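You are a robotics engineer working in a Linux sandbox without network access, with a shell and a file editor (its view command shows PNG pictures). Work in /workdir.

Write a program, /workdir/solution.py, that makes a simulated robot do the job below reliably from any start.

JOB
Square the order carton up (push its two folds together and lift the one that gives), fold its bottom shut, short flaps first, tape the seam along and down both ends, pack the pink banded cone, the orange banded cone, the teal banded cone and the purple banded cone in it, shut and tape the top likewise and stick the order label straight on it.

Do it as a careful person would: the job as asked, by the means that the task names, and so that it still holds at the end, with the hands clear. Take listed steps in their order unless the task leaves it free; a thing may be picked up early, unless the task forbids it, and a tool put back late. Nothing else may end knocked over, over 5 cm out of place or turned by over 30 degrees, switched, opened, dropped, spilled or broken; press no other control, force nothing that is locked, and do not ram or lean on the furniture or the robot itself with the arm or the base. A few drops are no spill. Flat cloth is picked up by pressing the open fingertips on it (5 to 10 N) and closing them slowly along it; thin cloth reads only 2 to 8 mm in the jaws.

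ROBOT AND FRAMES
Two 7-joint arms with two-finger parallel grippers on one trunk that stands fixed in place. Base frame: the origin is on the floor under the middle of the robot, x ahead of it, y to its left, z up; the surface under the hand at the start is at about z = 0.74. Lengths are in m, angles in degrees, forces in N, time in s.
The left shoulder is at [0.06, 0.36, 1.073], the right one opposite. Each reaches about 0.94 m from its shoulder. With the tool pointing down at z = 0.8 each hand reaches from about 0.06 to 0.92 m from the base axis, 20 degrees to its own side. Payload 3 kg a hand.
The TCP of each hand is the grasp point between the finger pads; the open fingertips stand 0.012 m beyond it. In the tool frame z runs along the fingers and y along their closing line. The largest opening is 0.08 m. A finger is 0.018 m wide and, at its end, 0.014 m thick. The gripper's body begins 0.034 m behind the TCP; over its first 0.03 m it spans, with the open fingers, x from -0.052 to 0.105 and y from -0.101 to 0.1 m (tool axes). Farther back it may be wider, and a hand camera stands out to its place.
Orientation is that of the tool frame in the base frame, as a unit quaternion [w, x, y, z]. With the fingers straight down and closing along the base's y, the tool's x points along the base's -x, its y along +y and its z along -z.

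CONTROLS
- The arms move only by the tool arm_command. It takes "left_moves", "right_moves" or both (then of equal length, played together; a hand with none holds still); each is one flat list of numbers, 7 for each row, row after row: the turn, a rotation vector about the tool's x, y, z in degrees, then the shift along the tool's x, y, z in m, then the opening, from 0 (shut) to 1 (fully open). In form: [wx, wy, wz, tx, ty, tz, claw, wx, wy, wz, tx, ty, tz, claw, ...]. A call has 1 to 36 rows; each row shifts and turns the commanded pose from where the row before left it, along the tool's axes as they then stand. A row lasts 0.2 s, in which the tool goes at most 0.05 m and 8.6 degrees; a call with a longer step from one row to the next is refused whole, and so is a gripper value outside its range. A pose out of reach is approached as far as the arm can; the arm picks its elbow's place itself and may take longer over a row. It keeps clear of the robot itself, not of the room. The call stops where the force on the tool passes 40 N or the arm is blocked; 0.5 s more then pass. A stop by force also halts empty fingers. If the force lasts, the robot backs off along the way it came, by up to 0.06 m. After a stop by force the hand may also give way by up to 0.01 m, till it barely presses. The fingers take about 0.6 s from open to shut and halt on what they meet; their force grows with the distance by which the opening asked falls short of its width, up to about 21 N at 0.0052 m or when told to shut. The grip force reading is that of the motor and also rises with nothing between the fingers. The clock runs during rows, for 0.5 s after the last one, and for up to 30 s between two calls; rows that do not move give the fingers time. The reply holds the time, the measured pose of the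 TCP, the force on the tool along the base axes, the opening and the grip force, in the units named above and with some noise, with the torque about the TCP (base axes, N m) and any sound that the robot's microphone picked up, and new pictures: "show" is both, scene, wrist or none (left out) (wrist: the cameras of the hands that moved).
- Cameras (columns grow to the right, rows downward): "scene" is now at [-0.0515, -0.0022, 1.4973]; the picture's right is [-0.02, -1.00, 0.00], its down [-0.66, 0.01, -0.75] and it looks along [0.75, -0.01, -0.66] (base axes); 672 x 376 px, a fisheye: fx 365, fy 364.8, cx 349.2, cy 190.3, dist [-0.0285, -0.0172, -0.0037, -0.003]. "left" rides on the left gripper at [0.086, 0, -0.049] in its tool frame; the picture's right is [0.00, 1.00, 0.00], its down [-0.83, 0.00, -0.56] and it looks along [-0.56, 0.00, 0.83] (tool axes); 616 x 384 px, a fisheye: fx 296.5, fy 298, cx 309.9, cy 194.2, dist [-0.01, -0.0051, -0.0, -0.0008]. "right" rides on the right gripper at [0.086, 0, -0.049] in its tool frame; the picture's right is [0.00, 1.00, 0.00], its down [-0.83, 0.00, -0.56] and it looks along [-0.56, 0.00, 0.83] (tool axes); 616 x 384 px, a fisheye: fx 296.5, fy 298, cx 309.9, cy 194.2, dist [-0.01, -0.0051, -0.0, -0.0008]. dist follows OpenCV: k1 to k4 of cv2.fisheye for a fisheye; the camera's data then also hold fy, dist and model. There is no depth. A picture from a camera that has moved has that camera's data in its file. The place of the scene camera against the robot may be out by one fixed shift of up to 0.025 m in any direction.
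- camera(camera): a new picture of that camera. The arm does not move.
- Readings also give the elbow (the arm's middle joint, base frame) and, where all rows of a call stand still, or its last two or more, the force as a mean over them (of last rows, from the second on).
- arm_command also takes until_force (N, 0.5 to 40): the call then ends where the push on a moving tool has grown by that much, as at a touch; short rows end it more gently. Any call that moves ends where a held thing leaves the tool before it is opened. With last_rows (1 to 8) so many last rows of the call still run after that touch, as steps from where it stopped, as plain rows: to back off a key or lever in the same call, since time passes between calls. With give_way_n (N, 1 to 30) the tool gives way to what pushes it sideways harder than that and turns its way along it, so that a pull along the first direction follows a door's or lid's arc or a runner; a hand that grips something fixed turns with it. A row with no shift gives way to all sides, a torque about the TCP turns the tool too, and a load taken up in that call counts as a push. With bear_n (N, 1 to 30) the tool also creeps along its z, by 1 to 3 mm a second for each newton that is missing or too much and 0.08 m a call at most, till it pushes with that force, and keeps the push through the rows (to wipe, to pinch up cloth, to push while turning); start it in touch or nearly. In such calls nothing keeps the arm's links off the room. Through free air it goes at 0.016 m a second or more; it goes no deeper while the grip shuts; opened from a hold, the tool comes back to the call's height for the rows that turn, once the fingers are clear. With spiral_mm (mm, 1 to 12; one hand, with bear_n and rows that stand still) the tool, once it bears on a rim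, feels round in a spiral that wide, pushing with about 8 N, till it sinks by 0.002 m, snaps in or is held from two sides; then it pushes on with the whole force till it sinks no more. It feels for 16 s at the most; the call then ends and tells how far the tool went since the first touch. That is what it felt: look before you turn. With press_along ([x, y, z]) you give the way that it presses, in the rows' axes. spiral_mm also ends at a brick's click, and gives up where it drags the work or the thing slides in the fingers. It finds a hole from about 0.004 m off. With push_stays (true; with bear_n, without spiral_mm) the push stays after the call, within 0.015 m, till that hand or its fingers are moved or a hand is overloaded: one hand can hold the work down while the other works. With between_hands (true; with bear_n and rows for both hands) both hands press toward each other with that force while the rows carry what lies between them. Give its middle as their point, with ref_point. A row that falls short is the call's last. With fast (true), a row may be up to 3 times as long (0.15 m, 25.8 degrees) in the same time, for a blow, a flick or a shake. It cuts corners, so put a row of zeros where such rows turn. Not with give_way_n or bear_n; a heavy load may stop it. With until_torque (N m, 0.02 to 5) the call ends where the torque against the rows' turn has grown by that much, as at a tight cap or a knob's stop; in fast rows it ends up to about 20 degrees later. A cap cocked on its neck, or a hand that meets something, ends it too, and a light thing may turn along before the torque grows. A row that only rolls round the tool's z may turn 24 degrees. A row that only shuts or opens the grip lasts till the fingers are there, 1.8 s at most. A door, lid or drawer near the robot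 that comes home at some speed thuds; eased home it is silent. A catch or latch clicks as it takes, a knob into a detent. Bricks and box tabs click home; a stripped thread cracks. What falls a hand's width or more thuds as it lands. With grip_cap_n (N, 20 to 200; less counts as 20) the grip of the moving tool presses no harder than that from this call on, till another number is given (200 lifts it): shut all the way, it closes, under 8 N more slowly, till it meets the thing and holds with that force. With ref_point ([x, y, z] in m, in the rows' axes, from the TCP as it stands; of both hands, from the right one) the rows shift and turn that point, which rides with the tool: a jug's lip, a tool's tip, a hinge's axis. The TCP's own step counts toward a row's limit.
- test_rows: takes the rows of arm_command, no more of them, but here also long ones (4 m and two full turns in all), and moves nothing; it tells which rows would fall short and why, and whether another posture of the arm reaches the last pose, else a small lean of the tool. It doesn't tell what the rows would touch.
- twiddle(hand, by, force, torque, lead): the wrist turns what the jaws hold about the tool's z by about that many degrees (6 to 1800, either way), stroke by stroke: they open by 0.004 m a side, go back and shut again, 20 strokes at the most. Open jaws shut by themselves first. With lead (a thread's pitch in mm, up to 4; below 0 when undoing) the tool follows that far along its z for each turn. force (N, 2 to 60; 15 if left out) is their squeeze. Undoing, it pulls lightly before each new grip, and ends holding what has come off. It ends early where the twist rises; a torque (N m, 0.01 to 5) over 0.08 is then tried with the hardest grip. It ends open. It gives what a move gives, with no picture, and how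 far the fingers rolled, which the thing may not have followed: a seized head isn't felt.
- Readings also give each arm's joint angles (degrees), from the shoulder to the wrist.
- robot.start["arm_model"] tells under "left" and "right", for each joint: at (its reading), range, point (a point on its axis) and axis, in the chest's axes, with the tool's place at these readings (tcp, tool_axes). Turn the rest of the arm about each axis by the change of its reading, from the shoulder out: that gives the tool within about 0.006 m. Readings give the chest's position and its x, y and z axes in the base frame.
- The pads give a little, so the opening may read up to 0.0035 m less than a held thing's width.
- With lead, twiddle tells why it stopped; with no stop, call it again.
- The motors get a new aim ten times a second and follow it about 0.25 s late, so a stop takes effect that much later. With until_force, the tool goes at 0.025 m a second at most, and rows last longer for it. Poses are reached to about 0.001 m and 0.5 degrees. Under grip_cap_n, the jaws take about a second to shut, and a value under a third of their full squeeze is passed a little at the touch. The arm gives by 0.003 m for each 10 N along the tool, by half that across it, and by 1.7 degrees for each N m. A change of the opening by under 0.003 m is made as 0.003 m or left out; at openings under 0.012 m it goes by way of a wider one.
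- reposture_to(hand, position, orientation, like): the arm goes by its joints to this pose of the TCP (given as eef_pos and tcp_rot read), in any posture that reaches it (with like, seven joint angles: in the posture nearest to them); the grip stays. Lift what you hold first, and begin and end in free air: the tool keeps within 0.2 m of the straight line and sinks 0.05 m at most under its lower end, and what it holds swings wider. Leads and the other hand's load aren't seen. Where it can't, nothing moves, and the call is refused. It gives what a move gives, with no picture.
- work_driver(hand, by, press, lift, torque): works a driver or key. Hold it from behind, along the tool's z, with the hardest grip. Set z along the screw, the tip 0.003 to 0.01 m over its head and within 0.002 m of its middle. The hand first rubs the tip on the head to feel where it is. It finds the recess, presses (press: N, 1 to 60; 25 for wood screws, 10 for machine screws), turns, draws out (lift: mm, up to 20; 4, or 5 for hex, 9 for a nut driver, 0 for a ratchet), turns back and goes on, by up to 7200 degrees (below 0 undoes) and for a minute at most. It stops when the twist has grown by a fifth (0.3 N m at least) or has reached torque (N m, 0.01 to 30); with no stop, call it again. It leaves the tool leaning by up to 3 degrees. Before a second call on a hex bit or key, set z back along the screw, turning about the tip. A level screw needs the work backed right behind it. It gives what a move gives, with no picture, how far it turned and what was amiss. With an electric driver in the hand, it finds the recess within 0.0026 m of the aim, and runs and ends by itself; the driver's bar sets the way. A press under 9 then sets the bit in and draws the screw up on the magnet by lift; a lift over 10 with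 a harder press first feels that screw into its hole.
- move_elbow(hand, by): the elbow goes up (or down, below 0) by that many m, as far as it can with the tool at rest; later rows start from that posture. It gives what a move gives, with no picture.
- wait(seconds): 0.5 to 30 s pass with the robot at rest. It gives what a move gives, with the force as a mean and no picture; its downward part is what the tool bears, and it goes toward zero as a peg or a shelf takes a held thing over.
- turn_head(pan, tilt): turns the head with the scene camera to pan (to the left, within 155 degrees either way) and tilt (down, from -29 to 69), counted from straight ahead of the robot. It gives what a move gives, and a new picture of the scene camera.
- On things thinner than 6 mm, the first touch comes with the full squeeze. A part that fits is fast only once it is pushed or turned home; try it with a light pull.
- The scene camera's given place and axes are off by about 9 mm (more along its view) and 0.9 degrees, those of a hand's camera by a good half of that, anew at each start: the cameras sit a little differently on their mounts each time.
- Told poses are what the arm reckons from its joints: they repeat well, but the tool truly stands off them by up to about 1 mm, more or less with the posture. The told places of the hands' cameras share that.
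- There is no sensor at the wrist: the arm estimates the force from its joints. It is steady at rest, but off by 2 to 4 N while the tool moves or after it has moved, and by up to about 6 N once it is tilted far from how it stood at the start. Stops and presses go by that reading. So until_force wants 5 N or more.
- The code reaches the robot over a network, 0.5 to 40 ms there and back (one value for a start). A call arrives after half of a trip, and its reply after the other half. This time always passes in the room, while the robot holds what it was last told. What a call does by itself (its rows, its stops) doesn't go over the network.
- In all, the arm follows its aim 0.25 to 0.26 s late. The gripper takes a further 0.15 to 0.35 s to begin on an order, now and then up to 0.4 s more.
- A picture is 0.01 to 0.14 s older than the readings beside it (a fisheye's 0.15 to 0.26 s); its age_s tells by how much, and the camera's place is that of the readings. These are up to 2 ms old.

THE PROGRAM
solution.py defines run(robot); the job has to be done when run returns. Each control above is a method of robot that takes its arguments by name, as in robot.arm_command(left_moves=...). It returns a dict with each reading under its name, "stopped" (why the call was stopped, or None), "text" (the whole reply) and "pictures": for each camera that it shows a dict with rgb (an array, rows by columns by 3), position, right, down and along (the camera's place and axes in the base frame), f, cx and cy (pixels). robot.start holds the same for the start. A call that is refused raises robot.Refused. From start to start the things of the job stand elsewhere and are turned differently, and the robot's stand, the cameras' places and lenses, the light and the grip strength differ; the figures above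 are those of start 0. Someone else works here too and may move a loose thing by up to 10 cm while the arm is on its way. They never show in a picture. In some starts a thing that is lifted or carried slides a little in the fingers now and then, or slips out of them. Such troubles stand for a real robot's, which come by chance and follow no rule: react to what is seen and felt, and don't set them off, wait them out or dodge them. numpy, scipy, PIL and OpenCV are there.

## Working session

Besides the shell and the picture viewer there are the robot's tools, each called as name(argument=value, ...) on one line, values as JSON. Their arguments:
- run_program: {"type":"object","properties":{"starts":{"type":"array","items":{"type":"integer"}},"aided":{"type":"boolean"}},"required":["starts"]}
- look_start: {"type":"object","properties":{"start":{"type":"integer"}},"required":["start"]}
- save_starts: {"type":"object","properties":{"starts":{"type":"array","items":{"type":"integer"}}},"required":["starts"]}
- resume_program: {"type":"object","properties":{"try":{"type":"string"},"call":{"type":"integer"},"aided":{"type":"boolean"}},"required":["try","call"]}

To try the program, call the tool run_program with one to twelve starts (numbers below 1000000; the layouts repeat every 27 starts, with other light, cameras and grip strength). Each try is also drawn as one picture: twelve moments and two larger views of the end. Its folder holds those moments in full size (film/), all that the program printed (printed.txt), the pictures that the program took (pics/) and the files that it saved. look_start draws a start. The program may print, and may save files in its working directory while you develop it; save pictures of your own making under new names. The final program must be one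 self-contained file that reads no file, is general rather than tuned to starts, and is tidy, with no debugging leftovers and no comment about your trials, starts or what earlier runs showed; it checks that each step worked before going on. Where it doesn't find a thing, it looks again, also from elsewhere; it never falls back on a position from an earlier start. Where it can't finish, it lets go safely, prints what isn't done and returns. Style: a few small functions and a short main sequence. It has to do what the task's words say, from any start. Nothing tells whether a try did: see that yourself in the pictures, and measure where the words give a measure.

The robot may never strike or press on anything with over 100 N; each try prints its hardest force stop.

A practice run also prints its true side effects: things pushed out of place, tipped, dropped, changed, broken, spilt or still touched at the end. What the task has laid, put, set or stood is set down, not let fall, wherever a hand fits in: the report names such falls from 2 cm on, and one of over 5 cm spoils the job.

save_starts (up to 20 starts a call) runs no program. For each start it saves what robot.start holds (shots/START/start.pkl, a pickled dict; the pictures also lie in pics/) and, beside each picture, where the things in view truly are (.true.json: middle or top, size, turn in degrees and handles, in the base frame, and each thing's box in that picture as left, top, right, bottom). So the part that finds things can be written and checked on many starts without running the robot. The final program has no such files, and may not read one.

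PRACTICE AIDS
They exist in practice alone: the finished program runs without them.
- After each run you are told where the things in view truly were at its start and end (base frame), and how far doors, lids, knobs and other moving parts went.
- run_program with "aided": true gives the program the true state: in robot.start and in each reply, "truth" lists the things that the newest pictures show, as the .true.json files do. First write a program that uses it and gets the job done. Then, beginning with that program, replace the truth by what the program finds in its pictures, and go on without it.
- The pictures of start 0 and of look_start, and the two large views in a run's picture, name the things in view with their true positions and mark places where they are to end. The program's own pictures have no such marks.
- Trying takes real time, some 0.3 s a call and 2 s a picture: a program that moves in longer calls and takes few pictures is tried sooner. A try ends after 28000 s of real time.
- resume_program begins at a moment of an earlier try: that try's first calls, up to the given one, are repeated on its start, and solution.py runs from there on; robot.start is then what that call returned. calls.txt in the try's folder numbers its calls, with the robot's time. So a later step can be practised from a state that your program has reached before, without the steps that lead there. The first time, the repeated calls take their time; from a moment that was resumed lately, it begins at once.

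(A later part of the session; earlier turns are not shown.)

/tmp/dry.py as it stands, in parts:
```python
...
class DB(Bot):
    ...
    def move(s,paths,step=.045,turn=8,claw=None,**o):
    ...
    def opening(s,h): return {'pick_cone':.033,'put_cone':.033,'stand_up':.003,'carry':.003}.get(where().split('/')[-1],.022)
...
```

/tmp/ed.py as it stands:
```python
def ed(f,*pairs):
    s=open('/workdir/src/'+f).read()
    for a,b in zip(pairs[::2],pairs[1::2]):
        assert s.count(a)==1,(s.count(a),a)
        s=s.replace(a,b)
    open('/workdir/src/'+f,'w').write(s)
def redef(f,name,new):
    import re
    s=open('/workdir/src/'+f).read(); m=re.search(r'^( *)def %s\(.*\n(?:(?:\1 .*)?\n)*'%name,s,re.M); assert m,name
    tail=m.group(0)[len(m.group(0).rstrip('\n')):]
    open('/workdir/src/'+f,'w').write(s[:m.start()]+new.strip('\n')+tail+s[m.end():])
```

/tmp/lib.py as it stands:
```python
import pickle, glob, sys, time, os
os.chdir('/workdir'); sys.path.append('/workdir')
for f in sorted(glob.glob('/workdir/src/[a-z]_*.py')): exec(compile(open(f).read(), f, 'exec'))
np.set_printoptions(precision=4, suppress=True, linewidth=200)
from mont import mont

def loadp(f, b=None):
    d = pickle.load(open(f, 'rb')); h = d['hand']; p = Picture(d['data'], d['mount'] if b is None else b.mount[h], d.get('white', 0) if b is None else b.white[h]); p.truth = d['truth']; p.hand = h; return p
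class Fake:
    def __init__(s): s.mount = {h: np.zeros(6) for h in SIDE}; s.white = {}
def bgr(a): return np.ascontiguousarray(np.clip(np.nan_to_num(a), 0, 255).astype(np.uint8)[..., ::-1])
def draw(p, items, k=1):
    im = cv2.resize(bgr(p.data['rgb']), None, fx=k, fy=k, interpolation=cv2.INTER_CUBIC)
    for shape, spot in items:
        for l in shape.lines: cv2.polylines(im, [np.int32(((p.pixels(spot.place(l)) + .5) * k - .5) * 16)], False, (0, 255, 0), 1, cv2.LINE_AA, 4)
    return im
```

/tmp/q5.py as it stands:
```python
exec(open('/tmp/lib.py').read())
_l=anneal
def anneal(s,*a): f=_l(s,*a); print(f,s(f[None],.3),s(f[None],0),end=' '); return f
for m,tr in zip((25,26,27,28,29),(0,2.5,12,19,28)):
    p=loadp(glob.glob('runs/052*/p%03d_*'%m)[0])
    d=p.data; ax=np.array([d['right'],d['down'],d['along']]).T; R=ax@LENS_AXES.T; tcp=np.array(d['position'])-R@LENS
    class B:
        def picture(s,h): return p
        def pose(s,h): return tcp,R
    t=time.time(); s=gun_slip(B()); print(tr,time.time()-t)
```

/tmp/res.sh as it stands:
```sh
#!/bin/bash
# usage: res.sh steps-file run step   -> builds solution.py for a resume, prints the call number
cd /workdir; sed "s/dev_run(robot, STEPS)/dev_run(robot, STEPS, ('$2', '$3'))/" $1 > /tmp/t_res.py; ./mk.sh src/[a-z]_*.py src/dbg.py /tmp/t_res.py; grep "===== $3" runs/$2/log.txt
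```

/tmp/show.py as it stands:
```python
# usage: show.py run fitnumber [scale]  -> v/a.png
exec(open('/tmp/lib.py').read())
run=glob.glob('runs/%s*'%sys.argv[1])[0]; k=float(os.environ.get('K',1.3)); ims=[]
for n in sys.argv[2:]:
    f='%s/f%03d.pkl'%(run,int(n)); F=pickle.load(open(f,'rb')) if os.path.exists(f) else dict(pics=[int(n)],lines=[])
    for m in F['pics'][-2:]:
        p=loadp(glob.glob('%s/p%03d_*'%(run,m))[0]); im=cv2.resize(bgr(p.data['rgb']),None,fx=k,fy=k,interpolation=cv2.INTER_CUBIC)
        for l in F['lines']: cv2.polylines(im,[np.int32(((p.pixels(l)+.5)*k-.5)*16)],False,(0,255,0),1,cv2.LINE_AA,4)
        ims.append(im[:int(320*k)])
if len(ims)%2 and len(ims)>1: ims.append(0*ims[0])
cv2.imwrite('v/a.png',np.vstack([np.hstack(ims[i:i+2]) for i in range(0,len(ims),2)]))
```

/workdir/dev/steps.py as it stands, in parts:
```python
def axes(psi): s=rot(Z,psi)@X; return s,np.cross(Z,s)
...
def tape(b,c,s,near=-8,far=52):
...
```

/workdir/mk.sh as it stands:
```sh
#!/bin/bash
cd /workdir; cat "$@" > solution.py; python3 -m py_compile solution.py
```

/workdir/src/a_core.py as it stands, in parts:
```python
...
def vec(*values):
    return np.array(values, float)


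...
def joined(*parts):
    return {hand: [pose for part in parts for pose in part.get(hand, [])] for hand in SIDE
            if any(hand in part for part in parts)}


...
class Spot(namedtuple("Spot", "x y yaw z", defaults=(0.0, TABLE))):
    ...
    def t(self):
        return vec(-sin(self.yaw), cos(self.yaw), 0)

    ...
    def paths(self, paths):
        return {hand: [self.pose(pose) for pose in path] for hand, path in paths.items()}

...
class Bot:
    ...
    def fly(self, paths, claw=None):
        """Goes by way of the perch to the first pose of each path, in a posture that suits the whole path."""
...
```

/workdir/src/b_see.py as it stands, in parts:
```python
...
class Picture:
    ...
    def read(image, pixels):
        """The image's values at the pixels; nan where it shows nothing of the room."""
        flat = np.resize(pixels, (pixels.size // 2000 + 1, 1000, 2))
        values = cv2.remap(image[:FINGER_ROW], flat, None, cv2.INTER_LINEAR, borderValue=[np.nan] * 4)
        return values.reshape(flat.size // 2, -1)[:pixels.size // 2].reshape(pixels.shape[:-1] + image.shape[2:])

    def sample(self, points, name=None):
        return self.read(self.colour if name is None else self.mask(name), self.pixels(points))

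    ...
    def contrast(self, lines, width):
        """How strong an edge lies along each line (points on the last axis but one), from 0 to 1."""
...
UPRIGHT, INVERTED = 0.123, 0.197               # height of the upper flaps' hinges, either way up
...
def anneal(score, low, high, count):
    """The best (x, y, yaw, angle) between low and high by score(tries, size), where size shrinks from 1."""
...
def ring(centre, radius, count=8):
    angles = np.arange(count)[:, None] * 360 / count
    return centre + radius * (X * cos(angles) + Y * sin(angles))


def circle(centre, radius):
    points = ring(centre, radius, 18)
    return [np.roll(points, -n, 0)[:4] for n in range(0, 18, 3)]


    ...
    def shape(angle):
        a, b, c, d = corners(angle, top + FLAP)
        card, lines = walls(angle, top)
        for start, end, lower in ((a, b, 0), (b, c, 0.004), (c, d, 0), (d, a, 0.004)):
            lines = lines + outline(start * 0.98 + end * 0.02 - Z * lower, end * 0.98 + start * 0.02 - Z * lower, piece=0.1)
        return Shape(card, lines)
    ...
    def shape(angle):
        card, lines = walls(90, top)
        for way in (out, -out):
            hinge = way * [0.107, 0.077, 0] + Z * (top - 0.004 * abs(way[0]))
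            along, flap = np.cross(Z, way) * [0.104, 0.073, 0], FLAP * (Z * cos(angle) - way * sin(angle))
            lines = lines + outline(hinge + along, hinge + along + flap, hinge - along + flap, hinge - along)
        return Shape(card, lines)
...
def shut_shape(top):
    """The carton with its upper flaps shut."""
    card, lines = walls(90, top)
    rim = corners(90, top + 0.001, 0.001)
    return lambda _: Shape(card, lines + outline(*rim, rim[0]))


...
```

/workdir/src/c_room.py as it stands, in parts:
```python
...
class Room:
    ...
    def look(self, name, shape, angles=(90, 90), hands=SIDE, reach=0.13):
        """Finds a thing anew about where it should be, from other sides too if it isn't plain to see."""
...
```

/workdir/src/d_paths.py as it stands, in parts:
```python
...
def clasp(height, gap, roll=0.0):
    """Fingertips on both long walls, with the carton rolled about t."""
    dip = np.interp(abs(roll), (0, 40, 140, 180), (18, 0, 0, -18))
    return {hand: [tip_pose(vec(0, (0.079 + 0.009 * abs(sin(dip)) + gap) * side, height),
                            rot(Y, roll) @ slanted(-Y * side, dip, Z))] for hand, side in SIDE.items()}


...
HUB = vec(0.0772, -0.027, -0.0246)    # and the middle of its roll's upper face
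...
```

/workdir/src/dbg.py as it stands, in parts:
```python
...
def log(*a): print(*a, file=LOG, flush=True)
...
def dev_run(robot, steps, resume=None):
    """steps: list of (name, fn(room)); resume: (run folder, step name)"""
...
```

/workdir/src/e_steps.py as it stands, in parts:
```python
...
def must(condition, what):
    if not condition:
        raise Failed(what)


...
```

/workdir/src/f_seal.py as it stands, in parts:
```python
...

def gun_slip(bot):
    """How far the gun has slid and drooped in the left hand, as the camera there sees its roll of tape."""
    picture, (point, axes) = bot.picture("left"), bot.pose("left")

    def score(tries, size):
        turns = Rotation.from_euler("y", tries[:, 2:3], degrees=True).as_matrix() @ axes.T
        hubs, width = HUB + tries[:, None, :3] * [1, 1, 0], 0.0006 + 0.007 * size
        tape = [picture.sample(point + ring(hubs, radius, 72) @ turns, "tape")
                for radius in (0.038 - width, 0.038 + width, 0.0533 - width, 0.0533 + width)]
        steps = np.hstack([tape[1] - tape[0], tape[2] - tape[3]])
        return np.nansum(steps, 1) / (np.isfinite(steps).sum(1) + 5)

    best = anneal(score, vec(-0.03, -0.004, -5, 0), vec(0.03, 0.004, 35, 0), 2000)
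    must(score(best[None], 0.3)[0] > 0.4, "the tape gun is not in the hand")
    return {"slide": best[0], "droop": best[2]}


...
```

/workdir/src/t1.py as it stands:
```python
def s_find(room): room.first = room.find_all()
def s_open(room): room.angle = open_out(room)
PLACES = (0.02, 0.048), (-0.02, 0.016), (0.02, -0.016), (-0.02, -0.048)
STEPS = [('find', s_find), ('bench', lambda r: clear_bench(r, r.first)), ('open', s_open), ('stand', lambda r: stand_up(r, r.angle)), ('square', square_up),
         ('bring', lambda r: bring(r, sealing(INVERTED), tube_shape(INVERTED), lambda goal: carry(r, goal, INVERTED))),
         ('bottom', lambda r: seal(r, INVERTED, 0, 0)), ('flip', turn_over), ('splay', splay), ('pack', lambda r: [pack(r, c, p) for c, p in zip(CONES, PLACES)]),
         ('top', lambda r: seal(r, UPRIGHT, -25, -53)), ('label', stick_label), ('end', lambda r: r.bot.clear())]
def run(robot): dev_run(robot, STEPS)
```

```bash
cd /workdir; cat > /tmp/e1.py <<'E'
exec(open('/tmp/ed.py').read())
redef('f_seal.py','gun_slip','''
def gun_slip(bot):
    """How far the gun has slid and drooped in the left hand, as the camera there sees its roll of tape."""
    picture, (point, axes) = bot.picture("left"), bot.pose("left")
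    rims = np.array(circle(HUB, 0.038, 72) + circle(HUB, 0.0535, 72))

    def score(tries, size):
        turns = Rotation.from_euler("y", tries[:, 2:3], degrees=True).as_matrix() @ axes.T
        lines = point + (rims + tries[:, None, None, :3] * [1, 1, 0]) @ turns[:, None]
        edges = picture.contrast(lines, round(1 + 15 * size))
        return np.nansum(edges, 1) / (np.isfinite(edges).sum(1) + 3)

    best = anneal(score, vec(-0.03, -0.004, -5, 0), vec(0.03, 0.004, 35, 0), 2000)
    must(bot.opening("left") > 0.018 and score(best[None], 0.1)[0] > 0.3, "the tape gun is not in the hand")
    return {"slide": best[0], "droop": best[2]}
''')
ed('b_see.py','''def circle(centre, radius):
    points = ring(centre, radius, 18)
    return [np.roll(points, -n, 0)[:4] for n in range(0, 18, 3)]
''','''def circle(centre, radius, count=18):
    points = ring(centre, radius, count)
    return [np.roll(points, -n, 0)[:4] for n in range(0, count, 3)]
''')
E
python3 /tmp/e1.py; sed -i 's/s(f\[None\],.3)/s(f[None],.1)/; s/def pose(s,h)/def opening(s,h): return .02\n        def pose(s,h)/' /tmp/q5.py; python3 /tmp/q5.py; /tmp/res.sh src/t1.py 051_start0 bottom
```

```text
[-0.0242  0.0027 34.4083  0.    ] [0.2769] [0.2231] ===== bottom after call 178Traceback (most recent call last):
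  File "/tmp/q5.py", line 11, in <module>
    t=time.time(); s=gun_slip(B()); print(tr,time.time()-t)
                     ~~~~~~~~^^^^^
  File "/workdir/src/f_seal.py", line 64, in gun_slip
    must(bot.opening("left") > 0.018 and score(best[None], 0.1)[0] > 0.3, "the tape gun is not in the hand")
    ~~~~^^^^^^^^^^^^^^^^^^^^^^^^^^^^^^^^^^^^^^^^^^^^^^^^^^^^^^^^^^^^^^^^^^^^^^^^^^^^^^^^^^^^^^^^^^^^^^^^^^^^
  File "/workdir/src/e_steps.py", line 10, in must
    raise Failed(what)
Failed: the tape gun is not in the hand
```

```bash
cd /workdir; cat > /tmp/e1.py <<'E'
exec(open('/tmp/ed.py').read())
redef('f_seal.py','gun_slip','''
def gun_slip(bot):
    """How far the gun has slid and drooped in the left hand, as the camera there sees its roll of tape."""
    picture, (point, axes) = bot.picture("left"), bot.pose("left")

    def score(tries, size):
        turns = Rotation.from_euler("y", tries[:, 2:3], degrees=True).as_matrix() @ axes.T
        hubs, width = HUB + tries[:, None, :3] * [1, 1, 0], 0.0002 + 0.006 * size
        band, beside = (point + np.hstack([ring(hubs, 0.038 + way, 72), ring(hubs, 0.0535 - way, 72)]) @ turns
                        for way in (width, -width))
        step = np.linalg.norm(picture.sample(band) - picture.sample(beside), axis=-1)
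        marks = step / (step + 0.3) + picture.sample(band, "tape") - picture.sample(beside, "tape") * (size > 0.2)
        return np.nansum(marks, 1) / (np.isfinite(marks).sum(1) + 5)

    best = anneal(score, vec(-0.03, -0.004, -5, 0), vec(0.03, 0.004, 35, 0), 2000)
    must(bot.opening("left") > 0.018 and score(best[None], 0.3)[0] > 0.8, "the tape gun is not in the hand")
    return {"slide": best[0], "droop": best[2]}
''')
ed('b_see.py','''def circle(centre, radius, count=18):
    points = ring(centre, radius, count)
    return [np.roll(points, -n, 0)[:4] for n in range(0, count, 3)]
''','''def circle(centre, radius):
    points = ring(centre, radius, 18)
    return [np.roll(points, -n, 0)[:4] for n in range(0, 18, 3)]
''')
E
python3 /tmp/e1.py; sed -i 's/s(f\[None\],.1)/s(f[None],.3)/' /tmp/q5.py; python3 /tmp/q5.py; sed -i 's/ + picture.sample(band, "tape") - picture.sample(beside, "tape") \* (size > 0.2)/ + (size > 0.2) * (picture.sample(band, "tape") - picture.sample(beside, "tape"))/' src/f_seal.py;  python3 /tmp/q5.py; /tmp/res.sh src/t1.py 051_start0 bottom
```

```text
[ 0.001  -0.0004  0.0848  0.    ] [1.261] [1.2724] 0 0.2680976390838623
[ 0.0009 -0.0006  2.1353  0.    ] [1.3288] [1.2465] 2.5 0.274125337600708
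[ 0.0004 -0.0005 12.3636  0.    ] [1.4366] [1.3026] 12 0.2693936824798584
[ 0.0001 -0.0005 19.5729  0.    ] [1.3381] [1.223] 19 0.27495360374450684
[ 0.0001 -0.0006 28.8657  0.    ] [1.5174] [1.3536] 28 0.2603871822357178
[ 0.0012 -0.0005 -0.0995  0.    ] [1.2507] [0.5304] 0 0.24882841110229492
[ 0.0009 -0.0006  2.1348  0.    ] [1.3286] [0.5233] 2.5 0.24480462074279785
[ 0.0005 -0.0005 12.2003  0.    ] [1.4233] [0.5851] 12 0.24328231811523438
[ 0.0003 -0.0005 19.3308  0.    ] [1.3424] [0.5503] 19 0.22508549690246582
[ 0.0002 -0.0006 28.7052  0.    ] [1.5325] [0.5613] 28 0.22491860389709473
===== bottom after call 178
```

```bash
cd /workdir; sed -i 's/ + (size > 0.2) \* (picture.sample(band, "tape") - picture.sample(beside, "tape"))/ + picture.sample(band, "tape")/' src/f_seal.py;  python3 /tmp/q5.py; /tmp/res.sh src/t1.py 051_start0 bottom
```

```text
[ 0.001  -0.0004  0.1221  0.    ] [1.2684] [1.2516] 0 0.2779562473297119
[ 0.0009 -0.0006  2.197   0.    ] [1.364] [1.272] 2.5 0.22077536582946777
[ 0.0003 -0.0005 12.4128  0.    ] [1.4612] [1.3078] 12 0.23038411140441895
[ 0.0002 -0.0005 19.5164  0.    ] [1.3625] [1.2351] 19 0.22424006462097168
[ 0.0003 -0.0005 28.8089  0.    ] [1.5603] [1.3644] 28 0.23601698875427246
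===== bottom after call 178
```

resume_program(try="051_start0", call=178, aided=true)

```text
start 0: the program ran to its end; ended at 559 s after 142 calls; force stops 2, the hardest at 53 N; side effects: order carton back bottom is still touched; picture: runs/053_start0/film.png
truly, at the start (base frame, m): pink banded cone middle [0.464, -0.086, 0.787], turned -110.0 degrees; order carton inside top [0.523, 0.246, 0.818], turned -102.0 degrees; orange banded cone middle [0.514, -0.206, 0.787], turned 45.0 degrees; teal banded cone middle [0.559, -0.075, 0.787], turned 72.0 degrees; purple banded cone middle [0.384, -0.12, 0.787], turned 94.0 degrees; order label middle [0.684, -0.153, 0.815], turned -90.0 degrees; label feeder middle [0.71, -0.153, 0.777], turned -90.0 degrees; order carton left bottom flap middle [0.49, 0.284, 0.748], turned to 0.0 degrees (shut 90.0, open 0.0); order carton left wall middle [0.583, 0.264, 0.748], turned to 2.0 degrees (shut 90.0, open 0.0); red tape gun middle [0.549, 0.434, 0.769], turned 1.0 degrees; order carton front bottom flap middle [0.48, 0.255, 0.742], turned to 0.0 degrees (shut 90.0, open 0.0); order carton left top flap middle [0.676, 0.244, 0.748], turned to 0.0 degrees (shut 90.0, open 0.0); order carton front top flap middle [0.673, 0.214, 0.742], turned to 0.0 degrees (shut 90.0, open 0.0); order carton back wall middle [0.545, 0.088, 0.751], turned to 178.0 degrees (shut 90.0, open 0.0); order carton back bottom flap middle [0.449, 0.109, 0.751], turned to 0.0 degrees (shut 90.0, open 0.0); order carton right bottom flap middle [0.446, 0.079, 0.744], turned to -0.0 degrees (shut 90.0, open 0.0)
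truly, at the end (base frame, m): order carton middle [0.554, 0.159, 0.881], turned -175.0 degrees; pink banded cone middle [0.405, -0.469, 0.787], turned -110.0 degrees; order carton inside top [0.561, 0.081, 0.933], turned -175.0 degrees; orange banded cone middle [0.626, -0.468, 0.787], turned 45.0 degrees; teal banded cone middle [0.555, -0.569, 0.787], turned 72.0 degrees; purple banded cone middle [0.514, -0.469, 0.787], turned 94.0 degrees; order label middle [0.684, -0.153, 0.815], turned -90.0 degrees; order carton back bottom flap middle [0.571, 0.042, 0.938], turned to 90.2 degrees (shut 90.0, open 0.0); order carton back wall middle [0.575, 0.006, 0.876], turned to 87.7 degrees (shut 90.0, open 0.0); order carton right bottom flap middle [0.496, 0.076, 0.936], turned to 89.9 degrees (shut 90.0, open 0.0); order carton left bottom flap middle [0.633, 0.085, 0.936], turned to 89.9 degrees (shut 90.0, open 0.0); order carton front bottom flap middle [0.558, 0.119, 0.941], turned to 90.1 degrees (shut 90.0, open 0.0); order carton right wall middle [0.458, 0.073, 0.879], turned to 92.3 degrees (shut 90.0, open 0.0); order carton right top flap middle [0.458, 0.076, 0.784], turned to 0.8 degrees (shut 90.0, open 0.0); order carton front top flap middle [0.554, 0.161, 0.783], turned to 1.5 degrees (shut 90.0, open 0.0); label feeder middle [0.71, -0.153, 0.777], turned -90.0 degrees
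truly, parts that move: order carton left bottom flap turns from 90 (shut) to 0 (open) degrees: 0 at the start, 0 to 93.7 on the way, 89.9 at the end; order carton left wall turns from 90 (shut) to 0 (open) degrees: 2 at the start, 2 to 92.3 on the way, 92.3 at the end; order carton front bottom flap turns from 90 (shut) to 0 (open) degrees: 0 at the start, -1.4 to 90.3 on the way, 90.1 at the end; order carton left top flap turns from 90 (shut) to 0 (open) degrees: 0 at the start, -1.3 to 0 on the way, -1.2 at the end; order carton front top flap turns from 90 (shut) to 0 (open) degrees: 0 at the start, -0.3 to 2.8 on the way, 1.5 at the end; order carton back wall turns from 90 (shut) to 0 (open) degrees: 178 at the start, 87.7 to 178 on the way, 87.7 at the end; order carton back bottom flap turns from 90 (shut) to 0 (open) degrees: 0 at the start, -2.7 to 90.3 on the way, 90.2 at the end; order carton right bottom flap turns from 90 (shut) to 0 (open) degrees: -0 at the start, -0 to 95.4 on the way, 89.9 at the end
FAILED flip Failed('the carton could not be brought to a good place')
```

```bash
cd /workdir; cut -c1-210 runs/053_start0/log.txt
```

```text
===== bottom after call 178
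[183 303] seal/fold_short | l 737,80,999 e0,0,0 a0 F-2,0,0 o80 | r 384,84,1000 e0,-1,1 a0 F1,1,0 o80 
[184 309] seal/fold_short | l 674,75,1044 e1,0,0 a0 F-4,0,2 o80 | r 447,89,1044 e-1,0,1 a0 F0,2,-1 o80 
  fit flap_angle/look [25, 26] card 561,83,6.4 a93 c1.00 s0.41 guess 561,82,4.4 true 562,84,4.6 bw=93 lbf=94 lw=87 rbf=95 rw=87
[197 336] seal/fold_long | l 548,192,1001 e0,1,0 a0 F-4,4,2 o80 | r 572,-24,1000 e0,0,0 a0 F1,4,-5 o80 
[198 340] seal/fold_long | l 555,133,953 e0,0,5 a0 F-4,3,13 o80 | r 566,35,952 e0,1,4 a0 F1,2,7 o80 
[199 341] seal/fold_long | l 556,134,954 e1,0,8 a0 F-4,2,19 o80 | r 565,39,959 e0,0,3 a0 F1,3,4 o80 
[200 344] seal/fold_long | r 608,82,957 e0,-1,1 a0 F1,-1,3 o80 
[201 345] seal/fold_long | r 608,83,954 e0,0,11 a0 F-4,-2,18 o80 
[202 347] seal/fold_long | l 544,240,1074 e1,0,0 a0 F-2,1,3 o80 
  fit seal/look [27] card 566,86,7.5 a90 c1.00 s0.37 guess 561,83,6.4 true 567,90,6.9 bbf=90 bw=88 fbf=90 lbf=90 lw=92 rbf=90 rw=92
[211 362] take_gun/approach | l 598,416,990 e1,0,0 a0 F-3,0,0 o64 
  fit take_gun/approach [28] red 692,387,1.0 a0 c1.00 s0.66 guess 690,385,0.8
[214 364] seal/take_gun | l 510,417,820 e1,0,0 a0 F-3,0,2 o64 
[215 367] seal/take_gun | l 510,417,770 e0,0,0 a0 F-2,0,2 o64 
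[216 369] seal/take_gun | l 509,417,770 e0,1,0 a0 F-3,-1,0 o22 
[217 370] seal/take_gun | l 509,417,869 e0,0,-1 a1 F-1,0,-3 o22 
[218 373] seal/take_gun | l 510,417,1070 e1,1,0 a0 F-4,0,-3 o22 
[224 382] seal/run_tape | l 390,63,1067 e0,0,0 a0 F-2,2,-1 o22 T0.05 
[225 383] seal/run_tape | l 400,64,1066 e1,0,0 a0 F-3,2,-1 o22 T0.24 
[226 384] run_tape/press | l 403,65,1066 e1,0,0 a0 F-4,2,-1 o22 T0.17 
[227 384] run_tape/press | l 406,65,1066 e0,0,0 a0 F-5,0,-1 o22 T-0.01 
[228 385] run_tape/press | l 408,66,1066 e0,0,0 a1 F-7,1,-2 o22 T-0.28 
[229 386] run_tape/press | l 410,65,1066 e0,0,0 a1 F-6,1,-2 o22 T-0.40 
[230 387] run_tape/press | l 410,65,1066 e0,0,0 a1 F-7,0,0 o22 T-0.50 
[231 393] seal/run_tape | l 492,76,1136 e0,0,-1 a0 F-6,4,-1 o22 T0.41  heard: rip, rip
[232 394] run_tape/press | l 492,76,1136 e1,0,2 a0 F-7,3,3 o22 T0.40 
[233 394] run_tape/press | l 492,76,1136 e1,0,3 a0 F-7,3,6 o22 T0.37 
[234 396] seal/run_tape | l 508,80,1133 e-3,1,-1 a1 F-22,9,-1 o26 T0.93  heard: rip
[235 397] seal/run_tape | r 574,21,974 e0,0,0 a0 F0,3,-1 o80  heard: rip
[236 399] seal/run_tape | r 575,21,954 e1,0,11 a0 F-3,1,19 o80 
[237 406] seal/run_tape | l 766,112,1106 e0,0,0 a0 F-5,2,1 o22 T0.00  heard: rip, rip, rip, rip
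[238 411] seal/run_tape | l 804,117,1033 e2,0,0 a1 F-1,4,-2 o22 T0.63  heard: rip
[239 412] seal/run_tape | l 762,111,1061 e3,0,0 a1 F1,2,-3 o23 T0.76  heard: snap
[240 414] seal/run_tape | l 790,115,1050 e1,0,0 a0 F-4,4,-3 o22 T0.32 
[241 419] seal/run_tape | l 533,243,1200 e1,1,-1 a0 F-3,2,0 o22 T0.24 
[242 420] seal/run_tape | r 575,20,1013 e0,-1,-1 a0 F1,5,-2 o80 
[248 430] seal/put_gun | l 512,416,880 e0,0,0 a0 F-3,0,-1 o22 
[249 433] seal/put_gun | l 512,417,773 e0,0,2 a0 F-3,-2,6 o22 
[250 435] seal/put_gun | l 512,417,773 e0,0,2 a0 F-2,-1,2 o64 
[251 436] seal/put_gun | l 511,417,870 e-1,1,-1 a0 F-2,0,0 o64 
  fit flap_angle/look [31, 32] card 566,106,6.6 a88 c0.89 s0.35 guess 566,86,7.5 true 570,86,6.3 bbf=90 btf=2 bw=88 fbf=90 lbf=90 lw=92 rbf=90 rw=92
===== flip after call 259
  plan turn_over 543,94,3.9 cost 0.14 here 0.62
[264 462] turn_over/transport | l 553,219,842 e0,0,0 a0 F-3,2,2 o80 | r 580,-6,842 e0,0,0 a0 F2,3,-4 o80 
[265 463] turn_over/transport | l 557,199,841 e0,7,-1 a0 F-4,16,1 o80 | r 578,14,842 e2,-6,0 a0 F1,-8,-4 o80 
[266 466] turn_over/transport | l 553,194,966 e15,14,113 a155 F-3,6,8 o79 !q-9,16,5,135,90,84,3 | r 572,16,964 e23,8,111 a154 F2,-1,-1 o80 !q2,28,20,117,94,70,9 STOP stopped in row 13 (left hand): the force on 
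[267 470] turn_over/transport | l 552,186,909 e17,-21,66 a67 F-2,3,6 o80 !q-8,24,6,130,84,79,-86 | r 567,14,909 e16,33,66 a65 F5,3,0 o80 !q4,34,18,114,87,66,-80 STOP stopped in row 17 (left hand): the force on 
[268 472] turn_over/transport | l 533,215,1042 e-1,-2,-1 a1 F-3,4,1 o80 | r 551,-29,1042 e-1,0,-2 a0 F2,4,-4 o80 
  fit bring/look [33, 34] card 564,98,6.3 a90 c0.99 s0.39 guess 543,94,3.9 true 564,100,5.1 bbf=90 bw=88 fbf=90 lbf=90 lw=92 rbf=90 rw=92
  plan turn_over/bring 543,93,3.8 cost 0.07 here 0.49
[280 496] bring/carry | r 573,21,951 e0,-1,31 a0 F-1,0,0 o56 !q32,23,5,106,-2,52,32 STOP stopped in row 2 (right hand): the force on the tool changed by as muc
[281 497] bring/carry | r 573,22,952 e0,0,1 a0 F-1,1,2 o40 
  fit bring/look [35, 36] card 563,93,5.5 a90 c0.98 s0.37 guess 564,98,6.3 true 564,96,5.1 bbf=90 btf=2 bw=88 fbf=90 lbf=90 lw=92 rbf=90 rw=92
  plan turn_over/bring 543,93,3.8 cost 0.07 here 0.35
[293 517] bring/carry | r 570,16,951 e0,-1,31 a0 F0,4,2 o56 !q32,22,4,107,-2,51,32 STOP stopped in row 2 (right hand): the force on the tool changed by as muc
[294 518] bring/carry | r 570,17,952 e0,1,1 a0 F-1,4,4 o40 
  fit bring/look [37, 38] card 563,89,5.1 a90 c0.98 s0.37 guess 563,93,5.5 true 564,92,5.1 bbf=90 btf=2 bw=88 fbf=90 lbf=90 lw=92 rbf=90 rw=92
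  plan turn_over/bring 543,93,3.8 cost 0.07 here 0.33
[306 539] bring/carry | r 570,13,951 e0,0,31 a1 F0,2,0 o56 !q32,22,4,108,-2,50,32 STOP stopped in row 2 (right hand): the force on the tool changed by as muc
[307 540] bring/carry | r 570,13,952 e0,0,1 a0 F-2,4,1 o40 
  fit bring/look [39, 40] card 562,85,5.8 a90 c0.94 s0.37 guess 563,89,5.1 true 564,88,5.1 bbf=90 btf=2 bw=88 fbf=90 lbf=90 lw=92 rbf=90 rw=92
  plan turn_over/bring 543,93,3.8 cost 0.07 here 0.37
[319 558] bring/carry | r 570,8,951 e0,0,31 a0 F1,4,0 o56 !q31,21,5,108,-2,51,32 STOP stopped in row 2 (right hand): the force on the tool changed by as muc
[320 559] bring/carry | r 570,8,952 e0,0,1 a0 F0,3,0 o40 
), lambda goal: carry(room, goal, UPRIGHT), room.spots["carton"])
    ~~~~~^^^^^^^^^^^^^^^^^^^^^^^^^^^^^^^^^^^^^^^^^^^^^^^^^^^^^^^^^^^^^^^^^^^^^^^^^^^^^^^^^^^^^^^^^^^^^^^
  File "solution.py", line 1036, in bring
    for _ in attempts("the carton could not be brought to a good place", 4):
             ~~~~~~~~^^^^^^^^^^^^^^^^^^^^^^^^^^^^^^^^^^^^^^^^^^^^^^^^^^^^^^
  File "solution.py", line 849, in attempts
    raise Failed(what)
<run_path>.Failed: the carton could not be brought to a good place
```

View /workdir/runs/053_start0/film.png

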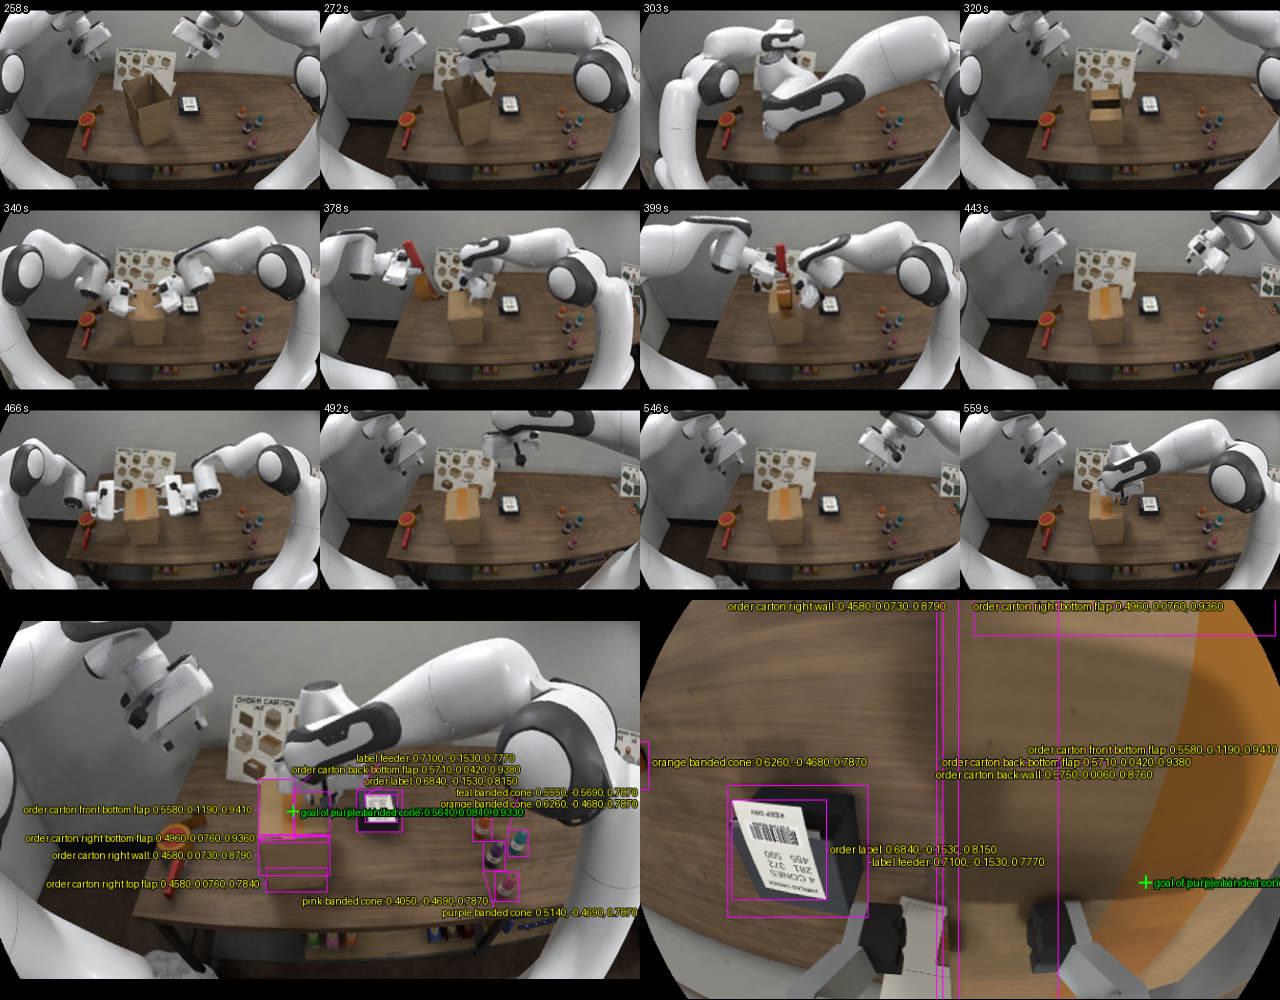

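```bash
cd /workdir; sed -n '264,269p' runs/053_start0/calls.txt | cut -c1-400; ls runs/053_start0/film; K=1.2 python3 /tmp/show.py 053 32; python3 - <<'E'
import cv2,glob,numpy as np
a=cv2.imread('/workdir/v/a.png'); f=cv2.imread(glob.glob('/workdir/runs/053_start0/film/08*')[0]); f=cv2.resize(f[60:330,120:520],None,fx=2,fy=2,interpolation=cv2.INTER_CUBIC)
o=np.zeros((a.shape[0]+f.shape[0],a.shape[1],3),np.uint8); o[:a.shape[0]]=a; o[a.shape[0]:,:f.shape[1]]=f; cv2.imwrite('/workdir/v/a.png',o)
E
```

```text
264 461.5 s arm_command
265 463.2 s arm_command
266 466.4 s arm_command
267 470.1 s arm_command
268 472.4 s arm_command
269 475.3 s arm_command
00_258s.png
01_272s.png
02_303s.png
03_320s.png
04_340s.png
05_378s.png
06_399s.png
07_443s.png
08_466s.png
09_492s.png
10_546s.png
11_559s.png
```

View /workdir/v/a.png

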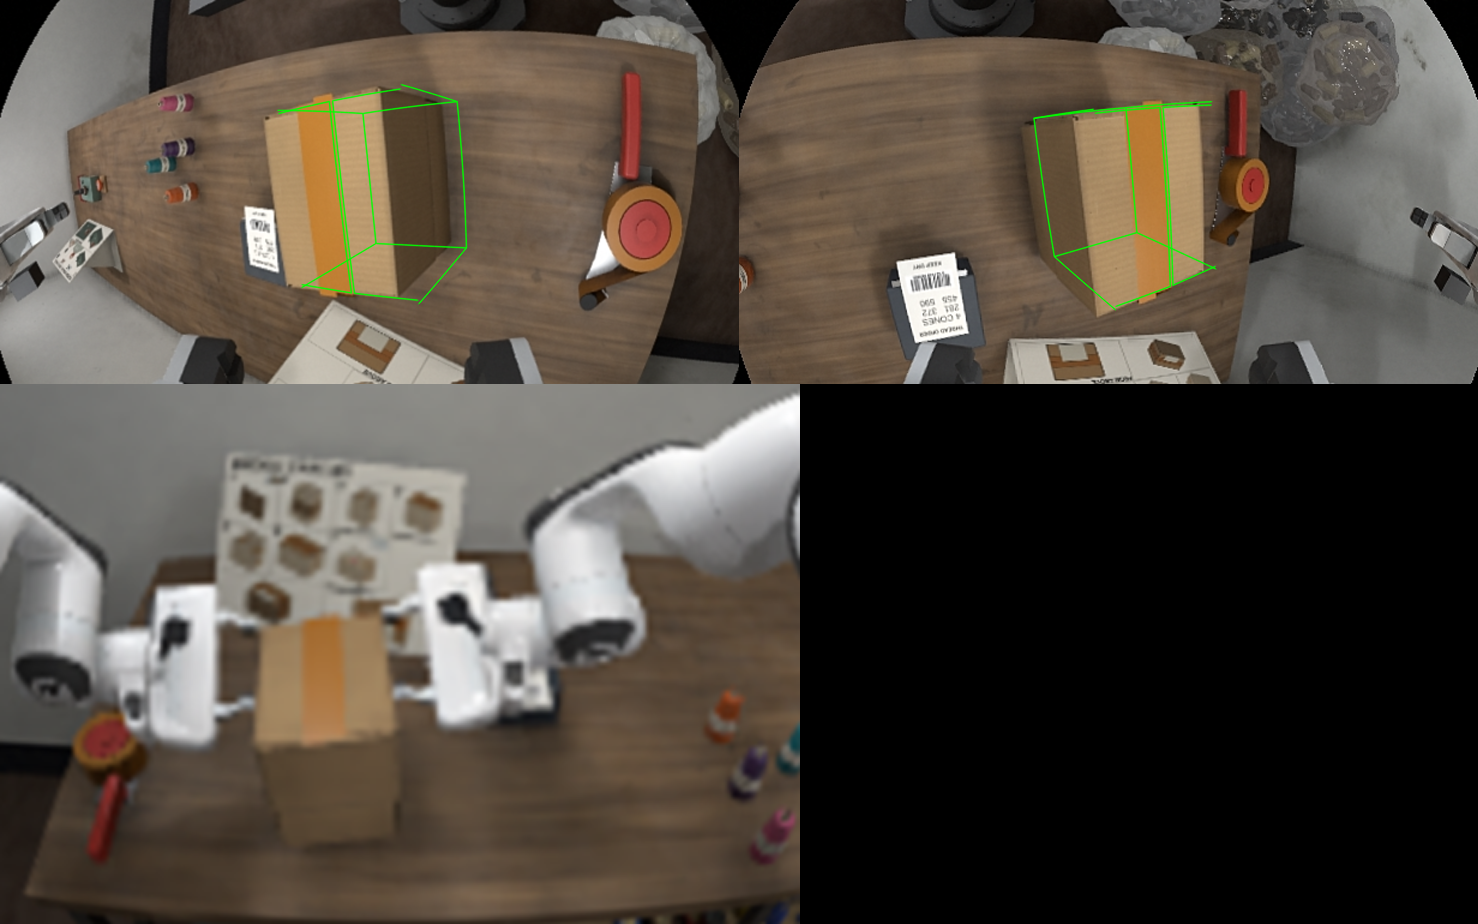

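```bash
cd /workdir; cat > /tmp/t_x.py <<'E'
def tc(bot):
    r = bot.robot.camera(camera='scene'); NCALL[0] += 1
    log('    ', [(t['name'][13:], t['centre'], t.get('tilt'), t.get('now')) for t in r['truth'] if t['name'] in ('order carton', 'order carton back wall', 'order carton right wall', 'order carton left wall')])
def s_x(room):
    bot = room.bot; spot = room.look("carton", shut_shape(INVERTED)).spot; height = .098
    ready = spot.paths(joined(clasp(0.3, 0.04), clasp(height, 0.02)))
    way = joined(*[spot.paths(clasp(height + .115, -0.007, -180 * n / 12)) for n in range(13)])
    bot.fly(joined(ready, {hand: path[::3] for hand, path in way.items()}), claw=1)
    bot.move(ready); tc(bot)
    for g in (0.002, -0.002, -0.007): bot.move(spot.paths(clasp(height, g)), step=0.005)
    for l in (.01, .05, .115): bot.move(spot.paths(clasp(height + l, -.007)), step=0.02); tc(bot)
    for r in (10, 20, 30, 40, 60, 90, 120, 150, 180):
        if not bot.move(spot.paths(clasp(height + .115, -.007, -r)), step=0.02, turn=6): break
    tc(bot)
def run(robot): dev_run(robot, [('flip', s_x)], ('053_start0', 'flip'))
E
./mk.sh src/[a-z]_*.py src/dbg.py /tmp/t_x.py
```

```text
(no output)
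```

resume_program(try="053_start0", call=259, aided=true)

```text
start 0: the program ran to its end; ended at 476 s after 27 calls; force stops 1, the hardest at 46 N; side effects: order carton is still touched; order carton back is still touched; picture: runs/054_start0/film.png
truly, at the start (base frame, m): pink banded cone middle [0.464, -0.086, 0.787], turned -110.0 degrees; order carton inside top [0.523, 0.246, 0.818], turned -102.0 degrees; orange banded cone middle [0.514, -0.206, 0.787], turned 45.0 degrees; teal banded cone middle [0.559, -0.075, 0.787], turned 72.0 degrees; purple banded cone middle [0.384, -0.12, 0.787], turned 94.0 degrees; order label middle [0.684, -0.153, 0.815], turned -90.0 degrees; label feeder middle [0.71, -0.153, 0.777], turned -90.0 degrees; order carton left bottom flap middle [0.49, 0.284, 0.748], turned to 0.0 degrees (shut 90.0, open 0.0); order carton left wall middle [0.583, 0.264, 0.748], turned to 2.0 degrees (shut 90.0, open 0.0); red tape gun middle [0.549, 0.434, 0.769], turned 1.0 degrees; order carton front bottom flap middle [0.48, 0.255, 0.742], turned to 0.0 degrees (shut 90.0, open 0.0); order carton left top flap middle [0.676, 0.244, 0.748], turned to 0.0 degrees (shut 90.0, open 0.0); order carton front top flap middle [0.673, 0.214, 0.742], turned to 0.0 degrees (shut 90.0, open 0.0); order carton back wall middle [0.545, 0.088, 0.751], turned to 178.0 degrees (shut 90.0, open 0.0); order carton back bottom flap middle [0.449, 0.109, 0.751], turned to 0.0 degrees (shut 90.0, open 0.0); order carton right bottom flap middle [0.446, 0.079, 0.744], turned to -0.0 degrees (shut 90.0, open 0.0)
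truly, at the end (base frame, m): order carton middle [0.558, 0.16, 0.876], turned -173.0 degrees; pink banded cone middle [0.405, -0.469, 0.787], turned -110.0 degrees; order carton inside top [0.567, 0.084, 0.931], turned -173.0 degrees; orange banded cone middle [0.626, -0.468, 0.787], turned 45.0 degrees; teal banded cone middle [0.555, -0.569, 0.787], turned 72.0 degrees; purple banded cone middle [0.514, -0.469, 0.787], turned 94.0 degrees; order label middle [0.684, -0.153, 0.815], turned -90.0 degrees; order carton front bottom flap middle [0.563, 0.122, 0.937], turned to 90.1 degrees (shut 90.0, open 0.0); order carton back bottom flap middle [0.578, 0.046, 0.937], turned to 90.2 degrees (shut 90.0, open 0.0); order carton back wall middle [0.582, 0.008, 0.876], turned to 87.7 degrees (shut 90.0, open 0.0); order carton right bottom flap middle [0.502, 0.077, 0.933], turned to 89.9 degrees (shut 90.0, open 0.0); order carton left bottom flap middle [0.639, 0.091, 0.933], turned to 89.9 degrees (shut 90.0, open 0.0); order carton right wall middle [0.464, 0.071, 0.876], turned to 92.3 degrees (shut 90.0, open 0.0); order carton left wall middle [0.676, 0.097, 0.876], turned to 92.3 degrees (shut 90.0, open 0.0); order carton front top flap middle [0.558, 0.159, 0.778], turned to 0.7 degrees (shut 90.0, open 0.0); order carton back top flap middle [0.582, 0.009, 0.778], turned to 0.8 degrees (shut 90.0, open 0.0)
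truly, parts that move: order carton left bottom flap turns from 90 (shut) to 0 (open) degrees: 0 at the start, 0 to 93.7 on the way, 89.9 at the end; order carton left wall turns from 90 (shut) to 0 (open) degrees: 2 at the start, 2 to 92.3 on the way, 92.3 at the end; order carton front bottom flap turns from 90 (shut) to 0 (open) degrees: 0 at the start, -1.4 to 90.3 on the way, 90.1 at the end; order carton left top flap turns from 90 (shut) to 0 (open) degrees: 0 at the start, -1.3 to 0 on the way, -1.2 at the end; order carton front top flap turns from 90 (shut) to 0 (open) degrees: 0 at the start, 0 to 2.8 on the way, 0.7 at the end; order carton back wall turns from 90 (shut) to 0 (open) degrees: 178 at the start, 87.7 to 178 on the way, 87.7 at the end; order carton back bottom flap turns from 90 (shut) to 0 (open) degrees: 0 at the start, -1.4 to 90.3 on the way, 90.2 at the end; order carton right bottom flap turns from 90 (shut) to 0 (open) degrees: -0 at the start, -0 to 95.4 on the way, 89.9 at the end
```

```bash
cd /workdir; cut -c1-250 runs/054_start0/log.txt
```

```text
===== flip after call 259
  fit s_x/look [33, 34] card 569,83,6.9 a90 c0.99 s0.45 guess 566,106,6.6 true 570,86,6.3 bbf=90 btf=2 bw=88 fbf=90 lbf=90 lw=92 rbf=90 rw=92
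[272 467] s_x | l 555,196,842 e0,0,1 a0 F-4,2,2 o80 | r 582,-28,841 e0,1,-1 a0 F1,4,-4 o80 
     [('', [0.558, 0.162, 0.876], 90, None), ('back wall', [0.581, 0.01, 0.876], None, 87.7), ('right wall', [0.463, 0.074, 0.876], None, 92.3), ('left wall', [0.676, 0.097, 0.876], None, 92.3)]
[274 468] s_x | l 557,178,841 e0,0,-1 a0 F-4,4,2 o80 | r 580,-10,841 e0,1,-1 a0 F2,2,-3 o80 
[275 469] s_x | l 558,176,841 e0,2,-1 a0 F-4,8,3 o80 | r 580,-8,841 e0,-1,-1 a0 F3,-1,-3 o80 
[276 470] s_x | l 559,176,841 e0,7,-1 a0 F-6,17,2 o80 | r 581,-8,840 e2,-6,-2 a0 F4,-10,-4 o80 
[277 470] s_x | l 560,176,851 e1,7,-1 a0 F-6,15,1 o80 | r 581,-8,850 e2,-6,-2 a0 F4,-9,-6 o80 
     [('', [0.558, 0.16, 0.876], 90, None), ('back wall', [0.582, 0.009, 0.876], None, 87.7), ('right wall', [0.464, 0.071, 0.876], None, 92.3), ('left wall', [0.676, 0.097, 0.876], None, 92.3)]
[279 471] s_x | l 559,176,891 e1,7,-1 a0 F-4,14,2 o80 | r 581,-9,891 e1,-7,-1 a0 F0,-8,-4 o80 
     [('', [0.558, 0.16, 0.876], 90, None), ('back wall', [0.582, 0.008, 0.876], None, 87.7), ('right wall', [0.464, 0.071, 0.876], None, 92.3), ('left wall', [0.676, 0.097, 0.876], None, 92.3)]
[281 473] s_x | l 558,169,956 e0,0,-1 a0 F-4,2,2 o80 | r 579,-2,956 e0,0,0 a0 F2,5,-3 o80 
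     [('', [0.558, 0.16, 0.876], 90, None), ('back wall', [0.583, 0.008, 0.876], None, 87.7), ('right wall', [0.464, 0.071, 0.876], None, 92.3), ('left wall', [0.677, 0.097, 0.876], None, 92.3)]
[283 474] s_x | l 558,170,958 e0,1,2 a0 F-5,5,8 o80 | r 578,-2,958 e0,0,2 a0 F1,1,1 o80 
[284 475] s_x | l 558,171,962 e0,3,7 a1 F-7,9,22 o79 | r 579,-4,961 e1,-2,6 a1 F3,-3,11 o79 
[285 476] s_x | l 558,172,965 e-1,5,11 a4 F-4,6,4 o80 !q-7,17,7,134,93,81,3 | r 578,-6,965 e0,-5,11 a3 F2,2,-1 o80 STOP stopped in row 2 (left hand): the force on the tool passed its limit a
     [('', [0.558, 0.16, 0.876], 90, None), ('back wall', [0.582, 0.008, 0.876], None, 87.7), ('right wall', [0.464, 0.071, 0.876], None, 92.3), ('left wall', [0.676, 0.097, 0.876], None, 92.3)]
```

```bash
cd /workdir; grep -l "flip(b" dev/e*.py; for r in runs/0[1-4]*; do if tail -12 $r/solution.py 2>/dev/null | grep -q "flip(b"; then echo $r; fi; done; grep -E "stand_up|carry" runs/051_start0/log.txt | cut -c1-140 | head -24
```

```text
dev/e18.py
dev/e19.py
runs/031_start16
runs/032_start16
runs/034_start16
[166 276] bring/carry | r 602,12,994 e0,0,0 a0 F0,3,-2 o56 
[167 277] bring/carry | r 601,12,994 e0,0,0 a0 F0,3,-2 o3 
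[168 280] bring/carry | r 562,6,1006 e0,0,0 a0 F1,3,-3 o3 
[169 281] bring/carry | r 562,6,995 e0,0,1 a0 F-1,2,1 o3 
[170 282] bring/carry | r 562,6,994 e0,0,0 a0 F0,2,0 o40 
```

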